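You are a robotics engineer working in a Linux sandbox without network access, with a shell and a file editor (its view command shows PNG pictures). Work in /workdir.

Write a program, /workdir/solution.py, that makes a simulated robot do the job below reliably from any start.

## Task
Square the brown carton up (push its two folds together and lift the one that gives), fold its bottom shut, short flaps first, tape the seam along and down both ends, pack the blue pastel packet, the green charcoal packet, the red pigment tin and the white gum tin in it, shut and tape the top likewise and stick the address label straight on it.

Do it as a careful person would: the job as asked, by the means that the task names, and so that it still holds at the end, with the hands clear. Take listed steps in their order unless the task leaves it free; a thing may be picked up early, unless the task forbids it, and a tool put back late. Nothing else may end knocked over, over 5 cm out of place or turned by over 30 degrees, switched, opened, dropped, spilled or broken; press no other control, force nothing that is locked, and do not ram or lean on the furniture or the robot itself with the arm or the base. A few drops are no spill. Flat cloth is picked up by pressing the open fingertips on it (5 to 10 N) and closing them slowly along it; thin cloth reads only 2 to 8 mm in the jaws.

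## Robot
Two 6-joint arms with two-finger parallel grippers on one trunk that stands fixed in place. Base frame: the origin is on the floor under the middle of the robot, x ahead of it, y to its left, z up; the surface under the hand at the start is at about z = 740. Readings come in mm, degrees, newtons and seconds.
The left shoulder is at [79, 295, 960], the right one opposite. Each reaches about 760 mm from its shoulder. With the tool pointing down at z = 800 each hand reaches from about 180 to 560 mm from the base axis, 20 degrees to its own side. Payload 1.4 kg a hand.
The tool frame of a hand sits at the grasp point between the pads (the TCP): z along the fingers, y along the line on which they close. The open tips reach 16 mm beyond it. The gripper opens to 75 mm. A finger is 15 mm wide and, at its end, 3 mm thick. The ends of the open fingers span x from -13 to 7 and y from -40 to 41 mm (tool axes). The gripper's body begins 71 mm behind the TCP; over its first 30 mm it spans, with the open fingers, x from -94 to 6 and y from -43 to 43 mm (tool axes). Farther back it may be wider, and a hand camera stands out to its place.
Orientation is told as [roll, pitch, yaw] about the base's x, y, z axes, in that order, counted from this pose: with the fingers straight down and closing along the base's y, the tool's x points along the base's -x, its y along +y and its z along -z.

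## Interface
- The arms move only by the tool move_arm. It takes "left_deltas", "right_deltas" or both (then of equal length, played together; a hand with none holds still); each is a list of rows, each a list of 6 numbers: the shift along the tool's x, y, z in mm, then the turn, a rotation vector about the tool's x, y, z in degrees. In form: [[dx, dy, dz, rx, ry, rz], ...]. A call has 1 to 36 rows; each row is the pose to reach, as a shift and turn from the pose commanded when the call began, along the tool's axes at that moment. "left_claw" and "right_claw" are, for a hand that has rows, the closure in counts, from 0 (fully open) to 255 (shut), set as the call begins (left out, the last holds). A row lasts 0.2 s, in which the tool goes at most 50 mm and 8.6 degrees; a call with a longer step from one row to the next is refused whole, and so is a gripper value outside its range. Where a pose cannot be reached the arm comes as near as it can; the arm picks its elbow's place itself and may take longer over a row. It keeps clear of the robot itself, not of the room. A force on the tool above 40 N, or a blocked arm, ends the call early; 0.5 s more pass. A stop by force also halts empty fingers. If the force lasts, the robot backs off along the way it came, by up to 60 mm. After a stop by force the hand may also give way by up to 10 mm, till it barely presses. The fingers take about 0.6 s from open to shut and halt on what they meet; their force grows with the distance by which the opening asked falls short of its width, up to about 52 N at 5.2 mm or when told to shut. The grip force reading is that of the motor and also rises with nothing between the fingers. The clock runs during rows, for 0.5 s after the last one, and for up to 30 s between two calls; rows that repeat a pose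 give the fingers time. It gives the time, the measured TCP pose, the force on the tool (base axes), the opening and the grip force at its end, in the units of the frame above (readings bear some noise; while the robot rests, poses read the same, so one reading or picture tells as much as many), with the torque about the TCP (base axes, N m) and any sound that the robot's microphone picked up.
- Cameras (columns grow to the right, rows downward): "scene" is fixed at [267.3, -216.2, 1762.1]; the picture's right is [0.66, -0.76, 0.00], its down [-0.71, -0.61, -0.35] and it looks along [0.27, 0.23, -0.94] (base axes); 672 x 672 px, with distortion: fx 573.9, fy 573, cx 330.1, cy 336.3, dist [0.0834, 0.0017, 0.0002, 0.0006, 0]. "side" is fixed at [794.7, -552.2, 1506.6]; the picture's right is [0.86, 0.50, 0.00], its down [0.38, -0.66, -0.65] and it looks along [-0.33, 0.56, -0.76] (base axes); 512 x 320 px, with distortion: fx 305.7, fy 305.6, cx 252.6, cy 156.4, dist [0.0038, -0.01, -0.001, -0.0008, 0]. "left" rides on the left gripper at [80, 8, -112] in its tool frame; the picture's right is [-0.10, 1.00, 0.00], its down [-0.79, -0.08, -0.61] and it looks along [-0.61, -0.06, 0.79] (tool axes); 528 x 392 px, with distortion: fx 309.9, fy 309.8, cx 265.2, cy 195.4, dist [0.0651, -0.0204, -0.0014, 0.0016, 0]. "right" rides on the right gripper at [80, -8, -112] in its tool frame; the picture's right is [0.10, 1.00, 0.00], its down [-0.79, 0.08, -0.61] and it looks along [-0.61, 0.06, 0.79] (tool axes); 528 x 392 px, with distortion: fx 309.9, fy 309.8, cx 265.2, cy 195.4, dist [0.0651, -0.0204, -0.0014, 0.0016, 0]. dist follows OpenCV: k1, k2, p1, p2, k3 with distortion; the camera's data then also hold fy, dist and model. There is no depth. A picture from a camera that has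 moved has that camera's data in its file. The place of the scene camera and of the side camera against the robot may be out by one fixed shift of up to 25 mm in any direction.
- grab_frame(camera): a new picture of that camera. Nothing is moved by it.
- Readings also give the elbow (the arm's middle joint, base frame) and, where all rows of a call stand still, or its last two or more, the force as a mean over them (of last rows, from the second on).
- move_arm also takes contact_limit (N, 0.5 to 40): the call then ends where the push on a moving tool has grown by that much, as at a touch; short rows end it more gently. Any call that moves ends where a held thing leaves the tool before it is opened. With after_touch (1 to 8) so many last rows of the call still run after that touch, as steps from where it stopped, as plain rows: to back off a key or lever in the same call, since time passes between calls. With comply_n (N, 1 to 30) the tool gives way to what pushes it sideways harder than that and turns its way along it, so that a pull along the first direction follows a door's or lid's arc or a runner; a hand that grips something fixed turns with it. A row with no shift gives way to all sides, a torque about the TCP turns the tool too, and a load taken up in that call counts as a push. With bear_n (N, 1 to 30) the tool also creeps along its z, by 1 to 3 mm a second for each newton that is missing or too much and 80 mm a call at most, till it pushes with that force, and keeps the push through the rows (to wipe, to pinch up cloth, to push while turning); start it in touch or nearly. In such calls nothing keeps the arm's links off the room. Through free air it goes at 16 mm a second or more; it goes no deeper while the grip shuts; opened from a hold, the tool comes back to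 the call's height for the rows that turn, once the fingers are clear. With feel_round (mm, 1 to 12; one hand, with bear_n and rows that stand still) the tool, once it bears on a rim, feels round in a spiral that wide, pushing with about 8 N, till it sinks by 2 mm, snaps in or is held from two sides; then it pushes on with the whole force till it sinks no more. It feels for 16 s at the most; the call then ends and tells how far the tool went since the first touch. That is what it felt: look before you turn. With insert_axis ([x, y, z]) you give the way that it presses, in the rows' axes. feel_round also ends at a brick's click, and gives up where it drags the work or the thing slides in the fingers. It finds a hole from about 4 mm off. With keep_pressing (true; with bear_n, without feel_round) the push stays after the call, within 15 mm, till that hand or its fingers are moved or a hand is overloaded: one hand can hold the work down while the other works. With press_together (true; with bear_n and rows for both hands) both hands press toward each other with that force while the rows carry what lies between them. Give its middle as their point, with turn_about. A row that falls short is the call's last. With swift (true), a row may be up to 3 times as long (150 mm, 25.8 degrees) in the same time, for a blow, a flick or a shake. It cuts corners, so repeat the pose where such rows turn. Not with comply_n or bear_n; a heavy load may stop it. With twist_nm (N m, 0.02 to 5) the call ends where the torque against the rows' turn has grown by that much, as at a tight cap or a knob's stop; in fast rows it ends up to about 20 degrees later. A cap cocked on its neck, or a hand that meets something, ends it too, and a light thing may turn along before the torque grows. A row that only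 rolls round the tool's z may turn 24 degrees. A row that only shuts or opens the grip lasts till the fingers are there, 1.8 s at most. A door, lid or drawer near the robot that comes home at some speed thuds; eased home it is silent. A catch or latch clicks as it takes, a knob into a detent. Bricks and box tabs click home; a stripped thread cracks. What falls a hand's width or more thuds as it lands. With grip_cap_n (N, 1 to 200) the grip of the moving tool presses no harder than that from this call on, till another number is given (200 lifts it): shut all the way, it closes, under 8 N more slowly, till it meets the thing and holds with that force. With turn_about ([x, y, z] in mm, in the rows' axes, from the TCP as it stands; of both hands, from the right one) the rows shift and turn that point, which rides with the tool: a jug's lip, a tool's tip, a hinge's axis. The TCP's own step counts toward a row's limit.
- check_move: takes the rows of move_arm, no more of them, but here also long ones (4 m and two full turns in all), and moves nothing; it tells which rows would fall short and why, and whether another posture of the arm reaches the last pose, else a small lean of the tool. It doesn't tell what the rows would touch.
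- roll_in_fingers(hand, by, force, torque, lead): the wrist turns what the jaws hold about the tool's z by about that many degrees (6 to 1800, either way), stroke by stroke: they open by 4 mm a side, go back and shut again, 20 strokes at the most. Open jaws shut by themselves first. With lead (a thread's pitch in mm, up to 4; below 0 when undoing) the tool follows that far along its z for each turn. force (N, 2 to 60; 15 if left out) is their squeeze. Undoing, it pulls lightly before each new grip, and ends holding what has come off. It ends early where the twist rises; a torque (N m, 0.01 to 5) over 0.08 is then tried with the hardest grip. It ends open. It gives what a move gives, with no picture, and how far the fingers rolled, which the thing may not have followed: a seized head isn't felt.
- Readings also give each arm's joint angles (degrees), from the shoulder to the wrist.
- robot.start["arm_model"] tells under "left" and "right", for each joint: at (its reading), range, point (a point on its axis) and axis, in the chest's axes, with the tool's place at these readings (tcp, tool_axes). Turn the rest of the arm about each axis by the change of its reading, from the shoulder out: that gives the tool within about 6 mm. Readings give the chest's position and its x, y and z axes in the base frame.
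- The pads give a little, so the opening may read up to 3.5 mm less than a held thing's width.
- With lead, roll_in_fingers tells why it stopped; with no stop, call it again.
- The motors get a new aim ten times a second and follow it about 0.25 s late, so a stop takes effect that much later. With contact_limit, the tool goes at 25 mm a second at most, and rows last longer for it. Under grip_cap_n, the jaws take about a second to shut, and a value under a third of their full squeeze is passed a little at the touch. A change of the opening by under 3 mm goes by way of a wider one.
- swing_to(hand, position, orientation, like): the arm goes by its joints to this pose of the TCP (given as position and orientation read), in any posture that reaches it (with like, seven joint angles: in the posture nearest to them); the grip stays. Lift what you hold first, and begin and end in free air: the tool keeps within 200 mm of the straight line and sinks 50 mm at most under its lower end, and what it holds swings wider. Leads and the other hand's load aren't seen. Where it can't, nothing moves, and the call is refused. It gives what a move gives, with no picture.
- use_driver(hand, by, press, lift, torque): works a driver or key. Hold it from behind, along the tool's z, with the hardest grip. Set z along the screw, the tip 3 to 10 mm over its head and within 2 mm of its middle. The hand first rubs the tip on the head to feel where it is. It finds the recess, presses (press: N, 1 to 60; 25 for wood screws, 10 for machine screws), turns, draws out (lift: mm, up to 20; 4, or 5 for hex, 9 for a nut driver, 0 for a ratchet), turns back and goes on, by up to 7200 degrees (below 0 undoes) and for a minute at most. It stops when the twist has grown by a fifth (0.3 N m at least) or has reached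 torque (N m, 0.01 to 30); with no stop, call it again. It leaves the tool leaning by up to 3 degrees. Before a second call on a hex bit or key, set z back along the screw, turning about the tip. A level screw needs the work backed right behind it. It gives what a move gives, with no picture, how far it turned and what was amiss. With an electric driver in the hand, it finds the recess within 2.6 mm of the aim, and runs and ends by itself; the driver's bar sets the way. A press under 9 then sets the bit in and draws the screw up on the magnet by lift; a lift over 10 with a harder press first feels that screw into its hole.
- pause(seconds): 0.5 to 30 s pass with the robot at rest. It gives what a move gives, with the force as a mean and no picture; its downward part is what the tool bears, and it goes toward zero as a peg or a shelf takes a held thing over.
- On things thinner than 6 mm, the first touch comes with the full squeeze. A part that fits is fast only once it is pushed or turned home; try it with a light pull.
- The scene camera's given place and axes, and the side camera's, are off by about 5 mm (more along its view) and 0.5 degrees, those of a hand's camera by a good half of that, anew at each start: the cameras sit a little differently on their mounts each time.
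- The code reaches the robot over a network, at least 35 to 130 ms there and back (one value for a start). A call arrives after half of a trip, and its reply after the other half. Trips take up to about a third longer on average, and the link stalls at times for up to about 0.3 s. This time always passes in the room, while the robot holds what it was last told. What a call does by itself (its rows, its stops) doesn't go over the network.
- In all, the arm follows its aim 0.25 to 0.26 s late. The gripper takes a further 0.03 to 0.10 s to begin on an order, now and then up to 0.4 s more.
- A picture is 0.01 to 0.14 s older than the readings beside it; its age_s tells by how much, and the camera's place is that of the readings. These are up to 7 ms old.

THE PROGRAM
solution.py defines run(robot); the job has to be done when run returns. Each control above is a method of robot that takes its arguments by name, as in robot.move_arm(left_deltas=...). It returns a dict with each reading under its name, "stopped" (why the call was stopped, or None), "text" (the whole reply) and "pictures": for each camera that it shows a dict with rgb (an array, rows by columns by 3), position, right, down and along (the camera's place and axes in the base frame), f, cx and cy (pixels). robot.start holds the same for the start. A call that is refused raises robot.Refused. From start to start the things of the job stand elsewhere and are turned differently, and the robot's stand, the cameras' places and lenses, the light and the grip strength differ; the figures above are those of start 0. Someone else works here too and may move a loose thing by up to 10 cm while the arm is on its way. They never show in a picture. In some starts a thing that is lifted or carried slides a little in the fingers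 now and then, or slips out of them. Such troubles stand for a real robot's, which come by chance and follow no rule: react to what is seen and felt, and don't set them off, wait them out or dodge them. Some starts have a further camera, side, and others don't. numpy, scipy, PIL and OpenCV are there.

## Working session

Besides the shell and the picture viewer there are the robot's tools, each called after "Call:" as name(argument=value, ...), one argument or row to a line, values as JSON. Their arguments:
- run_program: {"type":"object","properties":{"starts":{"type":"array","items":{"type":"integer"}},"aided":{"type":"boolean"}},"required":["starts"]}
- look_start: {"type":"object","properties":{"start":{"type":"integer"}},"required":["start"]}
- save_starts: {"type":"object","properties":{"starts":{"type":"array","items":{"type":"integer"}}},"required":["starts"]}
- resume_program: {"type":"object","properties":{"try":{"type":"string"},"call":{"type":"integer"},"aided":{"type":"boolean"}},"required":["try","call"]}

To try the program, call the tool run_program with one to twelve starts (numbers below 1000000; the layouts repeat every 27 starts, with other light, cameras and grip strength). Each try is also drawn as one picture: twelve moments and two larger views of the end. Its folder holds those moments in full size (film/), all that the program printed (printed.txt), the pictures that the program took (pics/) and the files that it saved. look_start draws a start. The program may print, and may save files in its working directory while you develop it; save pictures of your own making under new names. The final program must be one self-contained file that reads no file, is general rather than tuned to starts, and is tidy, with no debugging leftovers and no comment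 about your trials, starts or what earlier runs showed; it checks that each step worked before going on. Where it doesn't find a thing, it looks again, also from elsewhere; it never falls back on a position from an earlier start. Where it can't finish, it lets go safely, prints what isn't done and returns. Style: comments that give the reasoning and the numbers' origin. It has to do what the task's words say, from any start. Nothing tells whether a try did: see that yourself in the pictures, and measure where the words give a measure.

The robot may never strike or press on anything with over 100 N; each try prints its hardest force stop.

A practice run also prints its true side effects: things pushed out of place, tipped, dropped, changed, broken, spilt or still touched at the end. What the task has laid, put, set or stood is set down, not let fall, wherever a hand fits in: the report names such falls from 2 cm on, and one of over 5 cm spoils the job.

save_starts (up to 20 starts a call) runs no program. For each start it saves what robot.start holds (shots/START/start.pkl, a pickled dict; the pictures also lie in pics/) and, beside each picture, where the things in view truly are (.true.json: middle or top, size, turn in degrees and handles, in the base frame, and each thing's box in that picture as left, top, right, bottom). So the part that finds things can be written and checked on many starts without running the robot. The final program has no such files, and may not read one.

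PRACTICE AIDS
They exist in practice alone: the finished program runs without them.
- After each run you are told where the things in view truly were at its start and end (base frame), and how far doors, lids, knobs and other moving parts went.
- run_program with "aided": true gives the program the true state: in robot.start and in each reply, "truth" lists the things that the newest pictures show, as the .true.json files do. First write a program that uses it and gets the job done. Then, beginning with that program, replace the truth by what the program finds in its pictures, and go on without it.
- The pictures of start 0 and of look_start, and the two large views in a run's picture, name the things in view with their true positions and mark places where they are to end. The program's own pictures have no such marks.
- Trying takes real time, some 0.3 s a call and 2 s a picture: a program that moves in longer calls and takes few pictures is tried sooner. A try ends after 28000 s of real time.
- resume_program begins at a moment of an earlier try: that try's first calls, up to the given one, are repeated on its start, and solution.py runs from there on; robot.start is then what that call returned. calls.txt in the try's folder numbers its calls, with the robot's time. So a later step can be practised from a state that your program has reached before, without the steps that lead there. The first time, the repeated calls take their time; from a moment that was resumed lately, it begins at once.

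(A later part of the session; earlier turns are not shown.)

Call:
run_program(
  starts=[27,30,44,51,32,33,34,35],
  aided=true,
)

```text
start 27: the program ran to its end; ended at 1319 s after 704 calls; force stops 0; side effects: parcel label is still touched; picture: runs/074_start27/film.png
truly, at the start (base frame, mm): brown carton middle [450.0, -11.0, 742.0], turned -94.0 degrees; blue pastel packet middle [522.0, 183.0, 752.0], turned 84.0 degrees; brown carton inside top [405.0, -9.0, 828.0], turned -94.0 degrees; green charcoal packet middle [449.0, 226.0, 751.0], turned -95.0 degrees; red pigment tin middle [548.0, 316.0, 761.0], turned -129.0 degrees; white gum tin middle [680.0, 86.0, 758.0], turned 86.0 degrees; address label middle [644.0, 208.0, 815.0], turned -85.0 degrees; brown carton front bottom flap middle [356.0, -5.0, 742.0], turned to 0.0 degrees (shut 90.0, open 0.0); brown carton left bottom flap middle [362.0, 29.0, 749.0], turned to 0.0 degrees (shut 90.0, open 0.0); brown carton back bottom flap middle [345.0, -175.0, 752.0], turned to 0.0 degrees (shut 90.0, open 0.0); brown carton right bottom flap middle [347.0, -210.0, 745.0], turned to -0.0 degrees (shut 90.0, open 0.0); brown carton left wall middle [452.0, 24.0, 749.0], turned to 2.0 degrees (shut 90.0, open 0.0); brown carton back wall middle [439.0, -181.0, 752.0], turned to 178.0 degrees (shut 90.0, open 0.0); brown carton right wall middle [437.0, -216.0, 745.0], turned to 2.0 degrees (shut 90.0, open 0.0); brown carton left top flap middle [542.0, 18.0, 749.0], turned to 0.0 degrees (shut 90.0, open 0.0); brown carton front top flap middle [543.0, -17.0, 742.0], turned to 0.0 degrees (shut 90.0, open 0.0)
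truly, at the end (base frame, mm): brown carton middle [520.0, -2.0, 792.0], turned -39.0 degrees; blue pastel packet middle [499.0, -54.0, 758.0], turned 144.0 degrees; brown carton inside top [466.0, -69.0, 748.0], turned -39.0 degrees; green charcoal packet middle [464.0, -106.0, 758.0], turned 143.0 degrees; red pigment tin middle [489.0, -42.0, 790.0], turned -138.0 degrees; white gum tin middle [446.0, -100.0, 787.0], turned 47.0 degrees; address label middle [283.0, 539.0, 1033.0], turned 131.0 degrees; red tape gun middle [479.0, -440.0, 769.0], turned 11.0 degrees; brown carton back top flap middle [443.0, -107.0, 843.0], turned to 90.1 degrees (shut 90.0, open 0.0); brown carton back wall middle [416.0, -141.0, 792.0], turned to 92.0 degrees (shut 90.0, open 0.0); brown carton right top flap middle [529.0, -121.0, 839.0], turned to 90.0 degrees (shut 90.0, open 0.0); brown carton right wall middle [563.0, -147.0, 792.0], turned to 88.0 degrees (shut 90.0, open 0.0); brown carton right bottom flap middle [529.0, -121.0, 745.0], turned to 89.7 degrees (shut 90.0, open 0.0); brown carton back bottom flap middle [443.0, -107.0, 742.0], turned to 90.0 degrees (shut 90.0, open 0.0); brown carton front top flap middle [493.0, -35.0, 843.0], turned to 90.3 degrees (shut 90.0, open 0.0); brown carton left top flap middle [407.0, -20.0, 829.0], turned to 104.2 degrees (shut 90.0, open 0.0)
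truly, parts that move: brown carton front bottom flap turns from 90 (shut) to 0 (open) degrees: 0 at the start, -5.7 to 90.2 on the way, 90 at the end; brown carton left bottom flap turns from 90 (shut) to 0 (open) degrees: 0 at the start, 0 to 163.9 on the way, 89.7 at the end; brown carton back bottom flap turns from 90 (shut) to 0 (open) degrees: 0 at the start, -31.8 to 90.5 on the way, 90 at the end; brown carton right bottom flap turns from 90 (shut) to 0 (open) degrees: -0 at the start, -0 to 166.2 on the way, 89.7 at the end; brown carton left wall turns from 90 (shut) to 0 (open) degrees: 2 at the start, 2 to 135 on the way, 88 at the end; brown carton back wall turns from 90 (shut) to 0 (open) degrees: 178 at the start, 45 to 178 on the way, 92 at the end; brown carton right wall turns from 90 (shut) to 0 (open) degrees: 2 at the start, 2 to 135 on the way, 88 at the end; brown carton left top flap turns from 90 (shut) to 0 (open) degrees: 0 at the start, 0 to 172 on the way, 104.2 at the end
the red tin was no longer in its place; trying again
the label was not seen in the fingers; trying again
the label was not found; trying again
the label was not found; trying again
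FAILED at 1318.5 <run_path>.GiveUp: the label was not found

start 30: the program ran to its end; ended at 1229 s after 675 calls; force stops 0; side effects: none; picture: runs/074_start30/film.png
truly, at the start (base frame, mm): brown carton middle [459.0, -98.0, 742.0], turned -93.0 degrees; blue pastel packet middle [471.0, 99.0, 752.0], turned 3.0 degrees; brown carton inside top [415.0, -96.0, 828.0], turned -93.0 degrees; green charcoal packet middle [336.0, 248.0, 751.0], turned -19.0 degrees; red pigment tin middle [568.0, 267.0, 761.0], turned 103.0 degrees; white gum tin middle [444.0, 240.0, 758.0], turned 175.0 degrees; address label middle [620.0, 155.0, 815.0], turned -90.0 degrees; brown carton front bottom flap middle [365.0, -94.0, 742.0], turned to 0.0 degrees (shut 90.0, open 0.0); brown carton left bottom flap middle [371.0, -59.0, 749.0], turned to 0.0 degrees (shut 90.0, open 0.0); brown carton back bottom flap middle [357.0, -263.0, 752.0], turned to 0.0 degrees (shut 90.0, open 0.0); brown carton left wall middle [461.0, -63.0, 749.0], turned to 2.0 degrees (shut 90.0, open 0.0); brown carton right bottom flap middle [359.0, -298.0, 745.0], turned to -0.0 degrees (shut 90.0, open 0.0); brown carton back wall middle [451.0, -268.0, 752.0], turned to 178.0 degrees (shut 90.0, open 0.0); brown carton left top flap middle [551.0, -67.0, 749.0], turned to 0.0 degrees (shut 90.0, open 0.0); brown carton front top flap middle [553.0, -103.0, 742.0], turned to 0.0 degrees (shut 90.0, open 0.0); brown carton back top flap middle [544.0, -272.0, 752.0], turned to 0.0 degrees (shut 90.0, open 0.0)
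truly, at the end (base frame, mm): brown carton middle [526.0, -44.0, 792.0], turned -40.0 degrees; blue pastel packet middle [497.0, -93.0, 759.0], turned -38.0 degrees; brown carton inside top [470.0, -110.0, 748.0], turned -40.0 degrees; green charcoal packet middle [466.0, -143.0, 758.0], turned -41.0 degrees; red pigment tin middle [492.0, -88.0, 792.0], turned 64.0 degrees; white gum tin middle [453.0, -136.0, 787.0], turned 132.0 degrees; address label middle [447.0, -142.0, 845.0], turned -130.0 degrees; brown carton back top flap middle [446.0, -147.0, 843.0], turned to 90.1 degrees (shut 90.0, open 0.0); brown carton back wall middle [419.0, -180.0, 792.0], turned to 92.3 degrees (shut 90.0, open 0.0); brown carton right top flap middle [532.0, -165.0, 832.0], turned to 99.1 degrees (shut 90.0, open 0.0); brown carton left top flap middle [413.0, -59.0, 830.0], turned to 101.9 degrees (shut 90.0, open 0.0); brown carton front top flap middle [498.0, -77.0, 843.0], turned to 90.3 degrees (shut 90.0, open 0.0); brown carton back bottom flap middle [446.0, -147.0, 742.0], turned to 90.0 degrees (shut 90.0, open 0.0); brown carton right wall middle [565.0, -191.0, 792.0], turned to 87.7 degrees (shut 90.0, open 0.0); brown carton left wall middle [379.0, -33.0, 792.0], turned to 87.7 degrees (shut 90.0, open 0.0); brown carton left bottom flap middle [413.0, -60.0, 745.0], turned to 89.7 degrees (shut 90.0, open 0.0)
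truly, parts that move: brown carton front bottom flap turns from 90 (shut) to 0 (open) degrees: 0 at the start, -5.2 to 90.5 on the way, 90 at the end; brown carton left bottom flap turns from 90 (shut) to 0 (open) degrees: 0 at the start, 0 to 166.2 on the way, 89.7 at the end; brown carton back bottom flap turns from 90 (shut) to 0 (open) degrees: 0 at the start, -30.3 to 90.5 on the way, 90 at the end; brown carton left wall turns from 90 (shut) to 0 (open) degrees: 2 at the start, 2 to 135 on the way, 87.7 at the end; brown carton right bottom flap turns from 90 (shut) to 0 (open) degrees: -0 at the start, -0 to 165.7 on the way, 89.7 at the end; brown carton back wall turns from 90 (shut) to 0 (open) degrees: 178 at the start, 45 to 178 on the way, 92.3 at the end; brown carton left top flap turns from 90 (shut) to 0 (open) degrees: 0 at the start, 0 to 169 on the way, 101.9 at the end; brown carton front top flap turns from 90 (shut) to 0 (open) degrees: 0 at the start, -0.9 to 90.5 on the way, 90.3 at the end

start 44: the program ran to its end; ended at 1315 s after 721 calls; force stops 0; side effects: none; picture: runs/074_start44/film.png
truly, at the start (base frame, mm): brown carton middle [455.0, -165.0, 742.0], turned -90.0 degrees; blue pastel packet middle [432.0, 157.0, 752.0], turned 62.0 degrees; brown carton inside top [410.0, -165.0, 828.0], turned -90.0 degrees; green charcoal packet middle [313.0, 100.0, 751.0], turned 71.0 degrees; red pigment tin middle [536.0, 170.0, 761.0], turned -88.0 degrees; white gum tin middle [633.0, -43.0, 758.0], turned 91.0 degrees; address label middle [620.0, 55.0, 815.0], turned -90.0 degrees; brown carton front bottom flap middle [361.0, -165.0, 742.0], turned to 0.0 degrees (shut 90.0, open 0.0); brown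 carton left bottom flap middle [365.0, -130.0, 749.0], turned to 0.0 degrees (shut 90.0, open 0.0); brown carton back bottom flap middle [361.0, -335.0, 752.0], turned to 0.0 degrees (shut 90.0, open 0.0); brown carton left wall middle [455.0, -130.0, 749.0], turned to 2.0 degrees (shut 90.0, open 0.0); brown carton right bottom flap middle [365.0, -370.0, 745.0], turned to -0.0 degrees (shut 90.0, open 0.0); brown carton back wall middle [455.0, -335.0, 752.0], turned to 178.0 degrees (shut 90.0, open 0.0); brown carton right wall middle [455.0, -370.0, 745.0], turned to 2.0 degrees (shut 90.0, open 0.0); brown carton left top flap middle [545.0, -130.0, 749.0], turned to 0.0 degrees (shut 90.0, open 0.0); brown carton front top flap middle [549.0, -165.0, 742.0], turned to 0.0 degrees (shut 90.0, open 0.0)
truly, at the end (base frame, mm): brown carton middle [563.0, -167.0, 792.0], turned -58.0 degrees; blue pastel packet middle [522.0, -210.0, 758.0], turned -56.0 degrees; brown carton inside top [489.0, -212.0, 748.0], turned -58.0 degrees; green charcoal packet middle [474.0, -245.0, 758.0], turned -58.0 degrees; red pigment tin middle [516.0, -195.0, 790.0], turned -148.0 degrees; white gum tin middle [462.0, -232.0, 787.0], turned 28.0 degrees; address label middle [458.0, -236.0, 846.0], turned -149.0 degrees; brown carton left top flap middle [450.0, -146.0, 830.0], turned to 102.8 degrees (shut 90.0, open 0.0); brown carton back top flap middle [455.0, -241.0, 844.0], turned to 88.9 degrees (shut 90.0, open 0.0); brown carton left wall middle [427.0, -111.0, 792.0], turned to 87.7 degrees (shut 90.0, open 0.0); brown carton back wall middle [419.0, -263.0, 792.0], turned to 92.3 degrees (shut 90.0, open 0.0); brown carton front top flap middle [526.0, -189.0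, 843.0], turned to 90.3 degrees (shut 90.0, open 0.0); brown carton left bottom flap middle [451.0, -147.0, 745.0], turned to 89.7 degrees (shut 90.0, open 0.0); brown carton right top flap middle [531.0, -283.0, 834.0], turned to 97.1 degrees (shut 90.0, open 0.0); brown carton back bottom flap middle [455.0, -241.0, 742.0], turned to 90.0 degrees (shut 90.0, open 0.0); brown carton front bottom flap middle [526.0, -190.0, 742.0], turned to 90.0 degrees (shut 90.0, open 0.0)
truly, parts that move: brown carton front bottom flap turns from 90 (shut) to 0 (open) degrees: 0 at the start, 0 to 90.4 on the way, 90 at the end; brown carton left bottom flap turns from 90 (shut) to 0 (open) degrees: 0 at the start, 0 to 162.8 on the way, 89.7 at the end; brown carton back bottom flap turns from 90 (shut) to 0 (open) degrees: 0 at the start, -22.3 to 90.5 on the way, 90 at the end; brown carton left wall turns from 90 (shut) to 0 (open) degrees: 2 at the start, 2 to 135 on the way, 87.7 at the end; brown carton right bottom flap turns from 90 (shut) to 0 (open) degrees: -0 at the start, -0 to 166.2 on the way, 89.7 at the end; brown carton back wall turns from 90 (shut) to 0 (open) degrees: 178 at the start, 45 to 178 on the way, 92.3 at the end; brown carton right wall turns from 90 (shut) to 0 (open) degrees: 2 at the start, 2 to 135 on the way, 87.7 at the end; brown carton left top flap turns from 90 (shut) to 0 (open) degrees: 0 at the start, 0 to 170.7 on the way, 102.8 at the end

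start 51: the program ran to its end; ended at 765 s after 253 calls; force stops 1, the hardest at 40 N; side effects: parcel right is still touched; parcel left bottom is still touched; picture: runs/074_start51/film.png
truly, at the start (base frame, mm): brown carton middle [422.0, -66.0, 742.0], turned -76.0 degrees; blue pastel packet middle [485.0, 226.0, 752.0], turned 111.0 degrees; brown carton inside top [379.0, -77.0, 828.0], turned -76.0 degrees; green charcoal packet middle [371.0, 140.0, 751.0], turned -116.0 degrees; red pigment tin middle [594.0, 139.0, 761.0], turned -25.0 degrees; white gum tin middle [688.0, 16.0, 758.0], turned 163.0 degrees; address label middle [609.0, 274.0, 815.0], turned -74.0 degrees; brown carton left bottom flap middle [326.0, -54.0, 749.0], turned to 0.0 degrees (shut 90.0, open 0.0); brown carton front bottom flap middle [331.0, -89.0, 742.0], turned to 0.0 degrees (shut 90.0, open 0.0); brown carton left wall middle [414.0, -32.0, 749.0], turned to 2.0 degrees (shut 90.0, open 0.0); brown carton back bottom flap middle [372.0, -254.0, 752.0], turned to 0.0 degrees (shut 90.0, open 0.0); brown carton back wall middle [463.0, -231.0, 752.0], turned to 178.0 degrees (shut 90.0, open 0.0); brown carton right bottom flap middle [384.0, -287.0, 745.0], turned to -0.0 degrees (shut 90.0, open 0.0); brown carton left top flap middle [501.0, -11.0, 749.0], turned to 0.0 degrees (shut 90.0, open 0.0); brown carton front top flap middle [513.0, -44.0, 742.0], turned to 0.0 degrees (shut 90.0, open 0.0); brown carton right wall middle [471.0, -265.0, 745.0], turned to 2.0 degrees (shut 90.0, open 0.0)
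truly, at the end (base frame, mm): brown carton middle [347.0, -76.0, 879.0], turned -80.0 degrees; blue pastel packet middle [485.0, 226.0, 752.0], turned 111.0 degrees; brown carton inside top [433.0, -60.0, 923.0], turned -80.0 degrees; green charcoal packet middle [459.0, 459.0, 751.0], turned -45.0 degrees; red pigment tin middle [374.0, 424.0, 761.0], turned 81.0 degrees; white gum tin middle [433.0, 366.0, 758.0], turned -93.0 degrees; address label middle [609.0, 274.0, 815.0], turned -74.0 degrees; brown carton right wall middle [454.0, -204.0, 882.0], turned to 74.2 degrees (shut 90.0, open 0.0); brown carton left bottom flap middle [413.0, 34.0, 966.0], turned to 5.6 degrees (shut 90.0, open 0.0); brown carton right top flap middle [454.0, -207.0, 792.0], turned to -1.1 degrees (shut 90.0, open 0.0); brown carton right bottom flap middle [455.0, -199.0, 971.0], turned to 4.9 degrees (shut 90.0, open 0.0); brown carton front bottom flap middle [347.0, -74.0, 973.0], turned to -1.4 degrees (shut 90.0, open 0.0); brown carton back wall middle [520.0, -93.0, 879.0], turned to 105.8 degrees (shut 90.0, open 0.0); brown carton left wall middle [414.0, 36.0, 876.0], turned to 74.2 degrees (shut 90.0, open 0.0); brown carton back top flap middle [517.0, -95.0, 785.0], turned to 3.8 degrees (shut 90.0, open 0.0); brown carton back bottom flap middle [523.0, -90.0, 973.0], turned to -3.7 degrees (shut 90.0, open 0.0)
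truly, parts that move: brown carton left bottom flap turns from 90 (shut) to 0 (open) degrees: 0 at the start, 0 to 12.6 on the way, 5.6 at the end; brown carton front bottom flap turns from 90 (shut) to 0 (open) degrees: 0 at the start, -11.2 to 0.9 on the way, -1.4 at the end; brown carton left wall turns from 90 (shut) to 0 (open) degrees: 2 at the start, 2 to 135 on the way, 74.2 at the end; brown carton back bottom flap turns from 90 (shut) to 0 (open) degrees: 0 at the start, -23.1 to 12.7 on the way, -3.7 at the end; brown carton back wall turns from 90 (shut) to 0 (open) degrees: 178 at the start, 45 to 178 on the way, 105.8 at the end; brown carton right bottom flap turns from 90 (shut) to 0 (open) degrees: -0 at the start, -0 to 16.9 on the way, 4.9 at the end; brown carton left top flap turns from 90 (shut) to 0 (open) degrees: 0 at the start, 0 to 0.9 on the way, 0.8 at the end; brown carton front top flap turns from 90 (shut) to 0 (open) degrees: 0 at the start, -0.3 to 1.5 on the way, 0 at the end
a move was stopped: stopped in row 4 (right hand): the force on the tool passed its limit at 40 N (the readings are from after the stop); the commanded pose is now the measured one; trying again
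the carton was not found; trying again
the carton was not found; trying again
FAILED at 764.6 <run_path>.GiveUp: a move through free air was stopped

start 32: the program ran to its end; ended at 1096 s after 553 calls; force stops 4, the hardest at 44 N; side effects: parcel left top is still touched; parcel right top is still touched; picture: runs/074_start32/film.png
truly, at the start (base frame, mm): brown carton middle [515.0, -101.0, 742.0], turned -89.0 degrees; blue pastel packet middle [484.0, 115.0, 752.0], turned 65.0 degrees; brown carton inside top [470.0, -102.0, 828.0], turned -89.0 degrees; green charcoal packet middle [400.0, 133.0, 751.0], turned 95.0 degrees; red pigment tin middle [655.0, 101.0, 761.0], turned -96.0 degrees; white gum tin middle [640.0, 170.0, 758.0], turned -20.0 degrees; address label middle [763.0, 154.0, 815.0], turned -55.0 degrees; brown carton front bottom flap middle [421.0, -102.0, 742.0], turned to 0.0 degrees (shut 90.0, open 0.0); brown carton left bottom flap middle [425.0, -67.0, 749.0], turned to 0.0 degrees (shut 90.0, open 0.0); brown carton back bottom flap middle [423.0, -272.0, 752.0], turned to 0.0 degrees (shut 90.0, open 0.0); brown carton right bottom flap middle [427.0, -307.0, 745.0], turned to -0.0 degrees (shut 90.0, open 0.0); brown carton left wall middle [515.0, -66.0, 749.0], turned to 2.0 degrees (shut 90.0, open 0.0); brown carton back wall middle [517.0, -271.0, 752.0], turned to 178.0 degrees (shut 90.0, open 0.0); brown carton right wall middle [517.0, -306.0, 745.0], turned to 2.0 degrees (shut 90.0, open 0.0); brown carton left top flap middle [604.0, -65.0, 749.0], turned to 0.0 degrees (shut 90.0, open 0.0); brown carton front top flap middle [609.0, -100.0, 742.0], turned to 0.0 degrees (shut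 90.0, open 0.0)
truly, at the end (base frame, mm): brown carton middle [520.0, -35.0, 792.0], turned -91.0 degrees; blue pastel packet middle [472.0, -47.0, 759.0], turned -90.0 degrees; brown carton inside top [434.0, -34.0, 748.0], turned -91.0 degrees; green charcoal packet middle [398.0, -37.0, 758.0], turned 90.0 degrees; red pigment tin middle [467.0, -37.0, 792.0], turned 173.0 degrees; white gum tin middle [398.0, -34.0, 787.0], turned -111.0 degrees; address label middle [763.0, 154.0, 815.0], turned -55.0 degrees; brown carton left top flap middle [434.0, 83.0, 882.0], turned to 2.1 degrees (shut 90.0, open 0.0); brown carton right top flap middle [432.0, -157.0, 882.0], turned to 2.2 degrees (shut 90.0, open 0.0); brown carton left wall middle [434.0, 85.0, 792.0], turned to 87.7 degrees (shut 90.0, open 0.0); brown carton right wall middle [432.0, -159.0, 792.0], turned to 87.7 degrees (shut 90.0, open 0.0); brown carton front top flap middle [518.0, -35.0, 886.0], turned to 2.8 degrees (shut 90.0, open 0.0); brown carton back top flap middle [347.0, -39.0, 886.0], turned to 0.4 degrees (shut 90.0, open 0.0); brown carton left bottom flap middle [436.0, 42.0, 745.0], turned to 89.8 degrees (shut 90.0, open 0.0); brown carton right bottom flap middle [431.0, -116.0, 745.0], turned to 89.8 degrees (shut 90.0, open 0.0); brown carton back wall middle [347.0, -39.0, 792.0], turned to 92.3 degrees (shut 90.0, open 0.0)
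truly, parts that move: brown carton front bottom flap turns from 90 (shut) to 0 (open) degrees: 0 at the start, -4 to 90.5 on the way, 90.1 at the end; brown carton left bottom flap turns from 90 (shut) to 0 (open) degrees: 0 at the start, 0 to 168.8 on the way, 89.8 at the end; brown carton back bottom flap turns from 90 (shut) to 0 (open) degrees: 0 at the start, -21.3 to 90.5 on the way, 90.1 at the end; brown carton right bottom flap turns from 90 (shut) to 0 (open) degrees: -0 at the start, -0 to 164.3 on the way, 89.8 at the end; brown carton left wall turns from 90 (shut) to 0 (open) degrees: 2 at the start, 2 to 135 on the way, 87.7 at the end; brown carton back wall turns from 90 (shut) to 0 (open) degrees: 178 at the start, 45 to 178 on the way, 92.3 at the end; brown carton right wall turns from 90 (shut) to 0 (open) degrees: 2 at the start, 2 to 135 on the way, 87.7 at the end; brown carton left top flap turns from 90 (shut) to 0 (open) degrees: 0 at the start, 0 to 2.2 on the way, 2.1 at the end
a move was stopped: stopped in row 4 (right hand): the force on the tool passed its limit at 43 N (the readings are from after the stop); the commanded pose is now the measured one; trying again
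a move was stopped: stopped in row 4 (right hand): the force on the tool passed its limit at 44 N (the readings are from after the stop); the commanded pose is now the measured one; trying again
a move was stopped: stopped in row 4 (right hand): the force on the tool passed its limit at 43 N (the readings are from after the stop); the commanded pose is now the measured one; trying again
FAILED at 1095.8 <run_path>.GiveUp: a move was stopped: stopped in row 4 (right hand): the force on the tool passed its limit at 44 N (the readings are from after the stop); the commanded pose is now the measured one

start 33: the program ran to its end; ended at 1246 s after 695 calls; force stops 0; side effects: none; picture: runs/074_start33/film.png
truly, at the start (base frame, mm): brown carton middle [455.0, -65.0, 742.0], turned -90.0 degrees; blue pastel packet middle [427.0, 185.0, 752.0], turned 106.0 degrees; brown carton inside top [410.0, -65.0, 828.0], turned -90.0 degrees; green charcoal packet middle [335.0, 150.0, 751.0], turned -94.0 degrees; red pigment tin middle [531.0, 276.0, 761.0], turned -90.0 degrees; white gum tin middle [603.0, 266.0, 758.0], turned -108.0 degrees; address label middle [620.0, 155.0, 815.0], turned -90.0 degrees; brown carton left bottom flap middle [365.0, -30.0, 749.0], turned to 0.0 degrees (shut 90.0, open 0.0); brown carton front bottom flap middle [361.0, -65.0, 742.0], turned to 0.0 degrees (shut 90.0, open 0.0); brown carton back bottom flap middle [361.0, -235.0, 752.0], turned to 0.0 degrees (shut 90.0, open 0.0); brown carton left wall middle [455.0, -30.0, 749.0], turned to 2.0 degrees (shut 90.0, open 0.0); brown carton back wall middle [455.0, -235.0, 752.0], turned to 178.0 degrees (shut 90.0, open 0.0); brown carton left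 top flap middle [545.0, -30.0, 749.0], turned to 0.0 degrees (shut 90.0, open 0.0); brown carton front top flap middle [549.0, -65.0, 742.0], turned to 0.0 degrees (shut 90.0, open 0.0); brown carton back top flap middle [549.0, -235.0, 752.0], turned to 0.0 degrees (shut 90.0, open 0.0)
truly, at the end (base frame, mm): brown carton middle [522.0, -49.0, 792.0], turned -41.0 degrees; blue pastel packet middle [497.0, -98.0, 759.0], turned 140.0 degrees; brown carton inside top [465.0, -114.0, 748.0], turned -41.0 degrees; green charcoal packet middle [444.0, -143.0, 758.0], turned -41.0 degrees; red pigment tin middle [487.0, -85.0, 792.0], turned -131.0 degrees; white gum tin middle [442.0, -141.0, 787.0], turned -145.0 degrees; address label middle [445.0, -141.0, 845.0], turned -130.0 degrees; brown carton left top flap middle [409.0, -63.0, 833.0], turned to 97.9 degrees (shut 90.0, open 0.0); brown carton back top flap middle [441.0, -151.0, 843.0], turned to 90.2 degrees (shut 90.0, open 0.0); brown carton left wall middle [375.0, -36.0, 792.0], turned to 87.7 degrees (shut 90.0, open 0.0); brown carton back wall middle [413.0, -184.0, 792.0], turned to 92.3 degrees (shut 90.0, open 0.0); brown carton front top flap middle [494.0, -81.0, 843.0], turned to 90.2 degrees (shut 90.0, open 0.0); brown carton left bottom flap middle [409.0, -63.0, 745.0], turned to 89.7 degrees (shut 90.0, open 0.0); brown carton right top flap middle [527.0, -169.0, 830.0], turned to 101.6 degrees (shut 90.0, open 0.0); brown carton back bottom flap middle [441.0, -151.0, 742.0], turned to 90.0 degrees (shut 90.0, open 0.0); brown carton front bottom flap middle [494.0, -81.0, 742.0], turned to 90.0 degrees (shut 90.0, open 0.0)
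truly, parts that move: brown carton left bottom flap turns from 90 (shut) to 0 (open) degrees: 0 at the start, 0 to 163.4 on the way, 89.7 at the end; brown carton front bottom flap turns from 90 (shut) to 0 (open) degrees: 0 at the start, 0 to 90.5 on the way, 90 at the end; brown carton back bottom flap turns from 90 (shut) to 0 (open) degrees: 0 at the start, -23.2 to 90.5 on the way, 90 at the end; brown carton left wall turns from 90 (shut) to 0 (open) degrees: 2 at the start, 2 to 135 on the way, 87.7 at the end; brown carton back wall turns from 90 (shut) to 0 (open) degrees: 178 at the start, 45 to 178 on the way, 92.3 at the end; brown carton left top flap turns from 90 (shut) to 0 (open) degrees: 0 at the start, 0 to 162.6 on the way, 97.9 at the end; brown carton front top flap turns from 90 (shut) to 0 (open) degrees: 0 at the start, -1.5 to 90.5 on the way, 90.2 at the end; brown carton back top flap turns from 90 (shut) to 0 (open) degrees: 0 at the start, -3.7 to 90.6 on the way, 90.2 at the end

start 34: the program ran to its end; ended at 1367 s after 749 calls; force stops 0; side effects: none; picture: runs/074_start34/film.png
truly, at the start (base frame, mm): brown carton middle [405.0, -65.0, 742.0], turned -90.0 degrees; blue pastel packet middle [365.0, 145.0, 752.0], turned -87.0 degrees; brown carton inside top [360.0, -65.0, 828.0], turned -90.0 degrees; green charcoal packet middle [285.0, 150.0, 751.0], turned -94.0 degrees; red pigment tin middle [587.0, 13.0, 761.0], turned -66.0 degrees; white gum tin middle [331.0, 257.0, 758.0], turned -75.0 degrees; address label middle [570.0, 155.0, 815.0], turned -90.0 degrees; brown carton front bottom flap middle [311.0, -65.0, 742.0], turned to 0.0 degrees (shut 90.0, open 0.0); brown carton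 left bottom flap middle [315.0, -30.0, 749.0], turned to 0.0 degrees (shut 90.0, open 0.0); brown carton back bottom flap middle [311.0, -235.0, 752.0], turned to 0.0 degrees (shut 90.0, open 0.0); brown carton left wall middle [405.0, -30.0, 749.0], turned to 2.0 degrees (shut 90.0, open 0.0); brown carton back wall middle [405.0, -235.0, 752.0], turned to 178.0 degrees (shut 90.0, open 0.0); brown carton front top flap middle [499.0, -65.0, 742.0], turned to 0.0 degrees (shut 90.0, open 0.0); brown carton left top flap middle [495.0, -30.0, 749.0], turned to 0.0 degrees (shut 90.0, open 0.0); brown carton back top flap middle [499.0, -235.0, 752.0], turned to 0.0 degrees (shut 90.0, open 0.0); label feeder middle [596.0, 155.0, 777.0], turned -90.0 degrees
truly, at the end (base frame, mm): brown carton middle [548.0, -42.0, 792.0], turned -51.0 degrees; blue pastel packet middle [509.0, -83.0, 759.0], turned -47.0 degrees; brown carton inside top [481.0, -97.0, 748.0], turned -51.0 degrees; green charcoal packet middle [468.0, -131.0, 758.0], turned -49.0 degrees; red pigment tin middle [506.0, -78.0, 792.0], turned -113.0 degrees; white gum tin middle [457.0, -123.0, 787.0], turned -128.0 degrees; address label middle [449.0, -119.0, 845.0], turned -140.0 degrees; brown carton back top flap middle [451.0, -130.0, 843.0], turned to 90.1 degrees (shut 90.0, open 0.0); brown carton right top flap middle [532.0, -162.0, 832.0], turned to 99.6 degrees (shut 90.0, open 0.0); brown carton back wall middle [418.0, -158.0, 792.0], turned to 92.3 degrees (shut 90.0, open 0.0); brown carton front top flap middle [514.0, -70.0, 843.0], turned to 90.2 degrees (shut 90.0, open 0.0); brown carton right wall middle [560.0, -194.0, 792.0], turned to 87.7 degrees (shut 90.0, open 0.0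); brown carton left top flap middle [434.0, -38.0, 833.0], turned to 98.5 degrees (shut 90.0, open 0.0); brown carton back bottom flap middle [451.0, -130.0, 742.0], turned to 90.0 degrees (shut 90.0, open 0.0); brown carton left wall middle [405.0, -6.0, 792.0], turned to 87.7 degrees (shut 90.0, open 0.0); brown carton front bottom flap middle [514.0, -70.0, 742.0], turned to 90.0 degrees (shut 90.0, open 0.0)
truly, parts that move: brown carton front bottom flap turns from 90 (shut) to 0 (open) degrees: 0 at the start, -0.5 to 90.5 on the way, 90 at the end; brown carton left bottom flap turns from 90 (shut) to 0 (open) degrees: 0 at the start, 0 to 163.6 on the way, 89.7 at the end; brown carton back bottom flap turns from 90 (shut) to 0 (open) degrees: 0 at the start, -22.6 to 90.5 on the way, 90 at the end; brown carton left wall turns from 90 (shut) to 0 (open) degrees: 2 at the start, 2 to 135 on the way, 87.7 at the end; brown carton back wall turns from 90 (shut) to 0 (open) degrees: 178 at the start, 45 to 178 on the way, 92.3 at the end; brown carton front top flap turns from 90 (shut) to 0 (open) degrees: 0 at the start, -1 to 90.5 on the way, 90.2 at the end; brown carton left top flap turns from 90 (shut) to 0 (open) degrees: 0 at the start, 0 to 163.2 on the way, 98.5 at the end; brown carton back top flap turns from 90 (shut) to 0 (open) degrees: 0 at the start, -2.8 to 90.3 on the way, 90.1 at the end
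a move through free air was stopped; trying again
the red tin was no longer in its place; trying again

start 35: the program ran to its end; ended at 820 s after 298 calls; force stops 0; side effects: none; picture: runs/074_start35/film.png
truly, at the start (base frame, mm): brown carton middle [446.0, -180.0, 742.0], turned -78.0 degrees; blue pastel packet middle [469.0, 41.0, 752.0], turned -90.0 degrees; brown carton inside top [403.0, -189.0, 828.0], turned -78.0 degrees; green charcoal packet middle [380.0, 20.0, 751.0], turned 56.0 degrees; red pigment tin middle [734.0, -86.0, 761.0], turned -86.0 degrees; white gum tin middle [549.0, 23.0, 758.0], turned 138.0 degrees; address label middle [659.0, 73.0, 815.0], turned -120.0 degrees; brown carton left bottom flap middle [351.0, -165.0, 749.0], turned to 0.0 degrees (shut 90.0, open 0.0); brown carton front bottom flap middle [355.0, -200.0, 742.0], turned to 0.0 degrees (shut 90.0, open 0.0); brown carton left wall middle [439.0, -146.0, 749.0], turned to 2.0 degrees (shut 90.0, open 0.0); brown carton back bottom flap middle [391.0, -366.0, 752.0], turned to 0.0 degrees (shut 90.0, open 0.0); brown carton left top flap middle [527.0, -126.0, 749.0], turned to 0.0 degrees (shut 90.0, open 0.0); brown carton back wall middle [483.0, -346.0, 752.0], turned to 178.0 degrees (shut 90.0, open 0.0); brown carton right bottom flap middle [402.0, -399.0, 745.0], turned to -0.0 degrees (shut 90.0, open 0.0); brown carton front top flap middle [538.0, -160.0, 742.0], turned to 0.0 degrees (shut 90.0, open 0.0); brown carton right wall middle [490.0, -380.0, 745.0], turned to 2.0 degrees (shut 90.0, open 0.0)
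truly, at the end (base frame, mm): brown carton middle [328.0, -222.0, 876.0], turned -80.0 degrees; blue pastel packet middle [384.0, 361.0, 752.0], turned -90.0 degrees; brown carton inside top [414.0, -206.0, 921.0], turned -80.0 degrees; green charcoal packet middle [487.0, 348.0, 751.0], turned 60.0 degrees; red pigment tin middle [411.0, 255.0, 761.0], turned -26.0 degrees; white gum tin middle [496.0, 239.0, 758.0], turned -175.0 degrees; address label middle [659.0, 73.0, 815.0], turned -120.0 degrees; brown carton front bottom flap middle [328.0, -222.0, 970.0], turned to 0.2 degrees (shut 90.0, open 0.0); brown carton left bottom flap middle [394.0, -100.0, 966.0], turned to 10.0 degrees (shut 90.0, open 0.0); brown carton right bottom flap middle [433.0, -301.0, 952.0], turned to 47.5 degrees (shut 90.0, open 0.0); brown carton back bottom flap middle [503.0, -204.0, 970.0], turned to -1.9 degrees (shut 90.0, open 0.0); brown carton left wall middle [393.0, -93.0, 876.0], turned to 85.4 degrees (shut 90.0, open 0.0); brown carton right wall middle [436.0, -333.0, 876.0], turned to 85.4 degrees (shut 90.0, open 0.0); brown carton back wall middle [501.0, -204.0, 876.0], turned to 94.6 degrees (shut 90.0, open 0.0); brown carton front top flap middle [327.0, -222.0, 783.0], turned to -1.4 degrees (shut 90.0, open 0.0); brown carton left top flap middle [393.0, -93.0, 787.0], turned to 0.1 degrees (shut 90.0, open 0.0)
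truly, parts that move: brown carton left bottom flap turns from 90 (shut) to 0 (open) degrees: 0 at the start, 0 to 21.1 on the way, 10 at the end; brown carton front bottom flap turns from 90 (shut) to 0 (open) degrees: 0 at the start, -1.6 to 0.2 on the way, 0.2 at the end; brown carton left wall turns from 90 (shut) to 0 (open) degrees: 2 at the start, 2 to 135 on the way, 85.4 at the end; brown carton back bottom flap turns from 90 (shut) to 0 (open) degrees: 0 at the start, -29.1 to 12 on the way, -1.9 at the end; brown carton left top flap turns from 90 (shut) to 0 (open) degrees: 0 at the start, 0 to 1 on the way, 0.1 at the end; brown carton back wall turns from 90 (shut) to 0 (open) degrees: 178 at the start, 45 to 178 on the way, 94.6 at the end; brown carton right bottom flap turns from 90 (shut) to 0 (open) degrees: -0 at the start, -0 to 75.9 on the way, 47.5 at the end; brown carton front top flap turns from 90 (shut) to 0 (open) degrees: 0 at the start, -1.5 to 1.5 on the way, -1.4 at the end
the carton was not seen as expected; trying again
the carton was not found; trying again
the carton was not seen as expected; trying again
FAILED at 819.7 <run_path>.GiveUp: the carton was not found
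```

```bash
cd /workdir; cat src/80_folding.py; for s in 51 32 35; do echo == $s; grep -aE '!|STOP|checkpoint' runs/074_start$s/log.txt | tail -12 | cut -c1-260; done
```

```text
# ---------------------------------------------------------------- moving and folding the standing carton

# How far from the middle of an end wall the fingertips may press: 13 mm are left to its edges.
TIP_FIELD = vec(WIDTH, HEIGHT) / 2 - 13
# How far from the walls they begin and end.
STAND_OFF = 22


def carrying_ways(scene, poses):
    """Places and orientations of the shut fingertips that go through the poses with the end walls, and their ease."""
    thing, ways, scores = scene.things["carton"], {}, []
    rooms = [Room(scene.parts("carton") + thing.build(pose, thing.shape)) for pose in poses]
    # The carton can swing on the fingertips as on a spindle, and would topple on if it landed rolled too far.
    # So the hands roll only 72 % of the way, and they press where it hangs at that angle by its own weight.
    rolls = np.degrees(np.arccos(np.clip([pose[1][2] @ poses[0][1][2] for pose in poses], -1, 1)))
    frames = [pose[1] @ about(0, 0.28 * roll) for pose, roll in zip(poses, rolls)]
    volumes = [(part.shape.half.prod(), corners_of(part).mean(0)) for part in thing.parts()]
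    centre = (np.average([middle for _, middle in volumes], 0, [volume for volume, _ in volumes]) - thing.place) @ thing.axes
    levels = (centre + np.outer(np.arange(50, -1, -2) * (rolls[-1] > 45), frames[-1][2]))[:, 1:]
    level = levels[np.argmax((np.abs(levels) < TIP_FIELD).all(1))]
    for hand in HANDS:
        own, score = cone(-SIDE[hand] * X, 70)
        places = [pose[0] + pose[1] @ vec(SIDE[hand] * (LENGTH / 2 + BOARD + 4), *level) for pose in poses]
        worst = np.zeros(len(own))
        for k, gap in [(0, STAND_OFF), (-1, STAND_OFF), *[(k, 0) for k in range(len(poses))]]:
            able = np.isfinite(worst)
            worst[able] = np.minimum(worst[able], ease(scene.body.arms[hand], places[k] + SIDE[hand] * gap * frames[k][:, 0],
                                                       frames[k] @ own[able], rooms[k], touching=True))
        k = best_of(score + worst, f"press on the carton's {hand} end")
        ways[hand] = [(place, frame @ own[k]) for place, frame in zip(places, frames)]
        scores.append((score + worst)[k])
    return ways, min(scores)


def carry_carton(scene, poses, squeeze=6):
    """Take the carton through the poses, its end walls pressed between the hands."""
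    body, thing = scene.body, scene.things["carton"]
    ways = carrying_ways(scene, poses)[0]

    def at(k, gap=0, push=0):
        inward = {hand: -SIDE[hand] * poses[k][1][:, 0] for hand in HANDS}
        return {hand: Goal(ways[hand][k][0] - gap * inward[hand], ways[hand][k][1], push * inward[hand]) for hand in HANDS}

    def follow(*stages, **options):
        body.move({hand: [stage[hand] for stage in stages] for hand in HANDS}, **options)

    body.travel(at(0, STAND_OFF), scene.room(), dict.fromkeys(HANDS, 0))
    scene.carton_doubts = [thing, Thing(thing.build, poses[-1], thing.shape)]
    body.settle(*HANDS)
    follow(at(0, 6), at(0), at(0, 0, squeeze), rows=3)
    follow(*[at(k, 0, squeeze) for k in range(1, len(poses))], step=10, rows=3)
    scene.things["carton"] = scene.carton_doubts[-1]
    follow(at(-1), at(-1, 8), at(-1, STAND_OFF), rows=3)


def sliding_poses(thing, spot):
    axes = rz(heading(spot[1][:, 0]) - heading(thing.axes[:, 0])) @ thing.axes
    return list(zip(*poses_between(thing.pose, (vec(*spot[0][:2], thing.place[2]), axes), 4)))


def slide_to(scene, spot, within):
    """See that the standing carton is at the spot, to within so many mm at its ends."""
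    for _ in range(3):
        poses = sliding_poses(scene.things["carton"], spot)
        if norm(carried(poses[0], FOOTPRINT) - carried(poses[-1], FOOTPRINT)).max() < within:
            return
        carry_carton(scene, poses)
        see_carton(scene, flaps=0)


def quarter_turn(thing, spot):
    """Poses in which the carton is lifted just clear of the table, rolled away from the robot, and set down at the spot."""
    corners = carried(inverse(thing.pose), outline_of(thing))
    # It is held still till it has stopped swinging, and then rolled down forward on its edge, which would jam if pushed.
    rolls, clear = vec((0, 0), *[(roll, 20) for roll in range(0, 61, 15)], *[(70, 15)] * 4, (80, 8), (90, 0)).T
    axes = rz(rolls / 90 * wrap(heading(spot[1][:, 0]) - heading(thing.axes[:, 0]))) @ thing.axes @ about(0, -rolls)
    places = (thing.place + np.outer(ramp(rolls, 0, 70), spot[0] - thing.place)
              - np.outer(np.interp(rolls, [0, 70, 90], [0, 25, 0]), spot[1][:, 1]))
    return list(zip(np.c_[places[:, :2], TABLE + clear - (axes @ corners.T)[:, 2].min(1)], axes))


# How a pair of flaps is creased: which flap each hand takes, and at some of its angles the fingertips' distance
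# from the hinge, the hand's lean, how far it may stray from that, and the push that such board needs.
# A crease springs back by over a third, so the short flaps go right in to the wall to lie level afterward.
Creasing = namedtuple("Creasing", "flaps angles radii leans spreads pushes")
SHORT = Creasing({"left": 3, "right": 1}, *vec((0, 64, 35, 45, 1.5), (25, 64, 35, 45, 2), (50, 64, 32, 45, 2.6),
                                               (75, 63, 28, 45, 3.1), (100, 61, 25, 40, 3.7), (125, 58, 20, 30, 4.2),
                                               (150, 58, 12, 22, 4.8), (162, 58, 8, 22, 5)).T)
# On an upright flap the fingertips sink toward the hinge and lose their leverage, so they begin high on the long ones.
LONG = Creasing({"left": 2, "right": 0}, *vec((0, 71, 45, 70, 2), (15, 71, 45, 70, 4), (30, 70, 45, 70, 6.5),
                                              (45, 67, 45, 70, 7.5), (60, 64, 45, 70, 8), (75, 64, 45, 70, 8.5),
                                              (90, 64, 45, 70, 9)).T)


def folded(thing, creasing, angles):
    shape = thing.shape.copy()
    shape[TOP][list(creasing.flaps.values())] = angles
    return Thing(thing.build, thing.pose, shape)


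def folding_ways(scene, creasing):
    """For each hand the places, orientations and pushing directions of its fingertips on its flap."""
    thing, ways = scene.things["carton"], {}
    for hand, k in creasing.flaps.items():
        frames = [folded(thing, creasing, angle).parts()[3 * k + 2].pose for angle in creasing.angles]
        inward = thing.parts()[3 * k].pose[1][:, 1]
        places = [frame[0] + frame[1] @ vec(0, -7, radius) for frame, radius in zip(frames, creasing.radii)]
        # The fingers may lie along the flap that they bend, so it is reckoned a little further on.
        rooms = [Room([*scene.parts("carton"), *folded(thing, creasing, angle + 6).parts(), fence(thing.place, inward)])
                 for angle in creasing.angles]
        cones = [cone(cs(lean)[1] * inward - cs(lean)[0] * Z, spread) for lean, spread in zip(creasing.leans, creasing.spreads)]
        # From each place the hand must also be able to stand off.
        arm, pushing = scene.body.arms[hand], [frame[1][:, 1] for frame in frames]
        cones = [(axes, liking + np.minimum(arm.joints(place - 25 * way, axes)[1] - 6, 0) / 4)
                 for (axes, liking), place, way in zip(cones, places, pushing)]
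        ways[hand] = list(zip(places, steer(arm, places, rooms, cones), pushing))
    return ways


def crease(scene, creasing):
    """Bend two opposite flaps at once, so that the two pushes cancel, and hold them till the creases have set."""
    body, thing, ways = scene.body, scene.things["carton"], folding_ways(scene, creasing)
    angles, pushes = creasing.angles, creasing.pushes

    def at(hand, k, push=0, gap=0):
        place, axes, inward = ways[hand][k]
        return Goal(place - gap * inward, axes, push * inward)

    # A flap may lean outward, or be bent part of the way already.
    folds = {hand: thing.shape[TOP][k] for hand, k in creasing.flaps.items()}
    firsts = {hand: max(0, np.searchsorted(angles, fold) - 1) for hand, fold in folds.items()}
    body.travel({hand: at(hand, k, gap=20 + 1.2 * max(0, -folds[hand])) for hand, k in firsts.items()},
                scene.room(), dict.fromkeys(HANDS, 0))
    body.settle(*HANDS)
    rest, last = 0.62 * angles[-1], len(angles) - 1
    scene.carton_doubts = [folded(thing, creasing, pair) for pair in product(np.arange(rest, 0, -47), repeat=2)]
    body.move({hand: at(hand, k, gap=5) for hand, k in firsts.items()}, rows=3)
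    extra, first = 0, min(firsts.values())
    for stage in range(first + 1, last + 2):
        # A flap that is further on than the other is pressed at once, to keep the carton from sliding.
        ks = {hand: min(max(stage, k + 2 * (k > first)), last) for hand, k in firsts.items()}
        body.move({hand: at(hand, k, pushes[k] + extra) for hand, k in ks.items()}, rows=4)
        # The stiffness of the board is not known beforehand: what the hands lag behind is made up for.
        lags = [(ways[hand][k][0] - body.pose(hand)[0]) @ ways[hand][k][2] for hand, k in ks.items()]
        extra += np.clip(0.15 * np.mean(lags), -2, 2)
    body.wait(5)
    back = [k for k in range(last)[::-1] if angles[k] > rest - 30]
    body.move({hand: [*[at(hand, k, 0.4 * pushes[k] * (angles[k] > rest + 10), 4) for k in back], at(hand, back[-1], gap=25)]
               for hand in HANDS}, rows=3)
    scene.things["carton"] = scene.carton_doubts[0]
== 51
60.7 == checkpoint 00
169.4 == checkpoint 01
229.1 == checkpoint 02
257.9 == checkpoint 03
314.9 STOP stopped in row 4 (right hand): the force on the tool passed its limit at 40 N (the readings are from after the stop); the commanded pose is now the measured one [] [array([ 41.,  31.,   0.,  72.,  64.,  80., -54.]), array([ 17.,  19.,   0.,  92.,  5
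314.9 ! crease a move was stopped: stopped in row 4 (right hand): the force on the tool passed its limit at 40 N (the readings are from after the stop); the commanded pose is now the measured one
418.0 ! find_carton the carton was not found
418.0 ! recover the carton was not found
548.7 ! find_carton the carton was not found
548.7 ! recover the carton was not found
764.6 STOP stopped in row 36 (left hand): the arm was blocked (hand on something outside); the commanded pose is now the measured one [] [array([ 25.,  -1.,   0., 160., -82.,  56.,  20.]), array([-12.,  64.,   0.,  68.,  75.,  17.,  23.])]
764.6 ! carry_carton a move through free air was stopped
== 32
413.2 == checkpoint 05
578.1 == checkpoint 06
664.0 == checkpoint 07
822.7 == checkpoint 08
868.9 STOP stopped in row 4 (right hand): the force on the tool passed its limit at 43 N (the readings are from after the stop); the commanded pose is now the measured one [] [array([ 24.,  38.,   0.,  66.,  71.,  70., -59.]), array([ 16.,  28.,   0.,  82.,  6
868.9 ! crease a move was stopped: stopped in row 4 (right hand): the force on the tool passed its limit at 43 N (the readings are from after the stop); the commanded pose is now the measured one
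944.9 STOP stopped in row 4 (right hand): the force on the tool passed its limit at 44 N (the readings are from after the stop); the commanded pose is now the measured one [] [array([ 24.,  38.,   0.,  67.,  70.,  70., -59.]), array([ 16.,  28.,   0.,  83.,  6
944.9 ! crease a move was stopped: stopped in row 4 (right hand): the force on the tool passed its limit at 44 N (the readings are from after the stop); the commanded pose is now the measured one
1021.2 STOP stopped in row 4 (right hand): the force on the tool passed its limit at 43 N (the readings are from after the stop); the commanded pose is now the measured one [] [array([ 24.,  37.,   0.,  68.,  70.,  70., -58.]), array([ 17.,  27.,   0.,  84.,  
1021.2 ! crease a move was stopped: stopped in row 4 (right hand): the force on the tool passed its limit at 43 N (the readings are from after the stop); the commanded pose is now the measured one
1095.8 STOP stopped in row 4 (right hand): the force on the tool passed its limit at 44 N (the readings are from after the stop); the commanded pose is now the measured one [] [array([ 25.,  36.,   0.,  69.,  69.,  70., -58.]), array([ 16.,  26.,   0.,  85.,  
1095.8 ! crease a move was stopped: stopped in row 4 (right hand): the force on the tool passed its limit at 44 N (the readings are from after the stop); the commanded pose is now the measured one
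== 35
66.5 == checkpoint 00
223.6 == checkpoint 01
284.4 == checkpoint 02
316.6 == checkpoint 03
514.3 ! find_carton the carton was not found
514.3 ! recover the carton was not found
819.7 ! find_carton the carton was not found
819.7 ! recover the carton was not found
```

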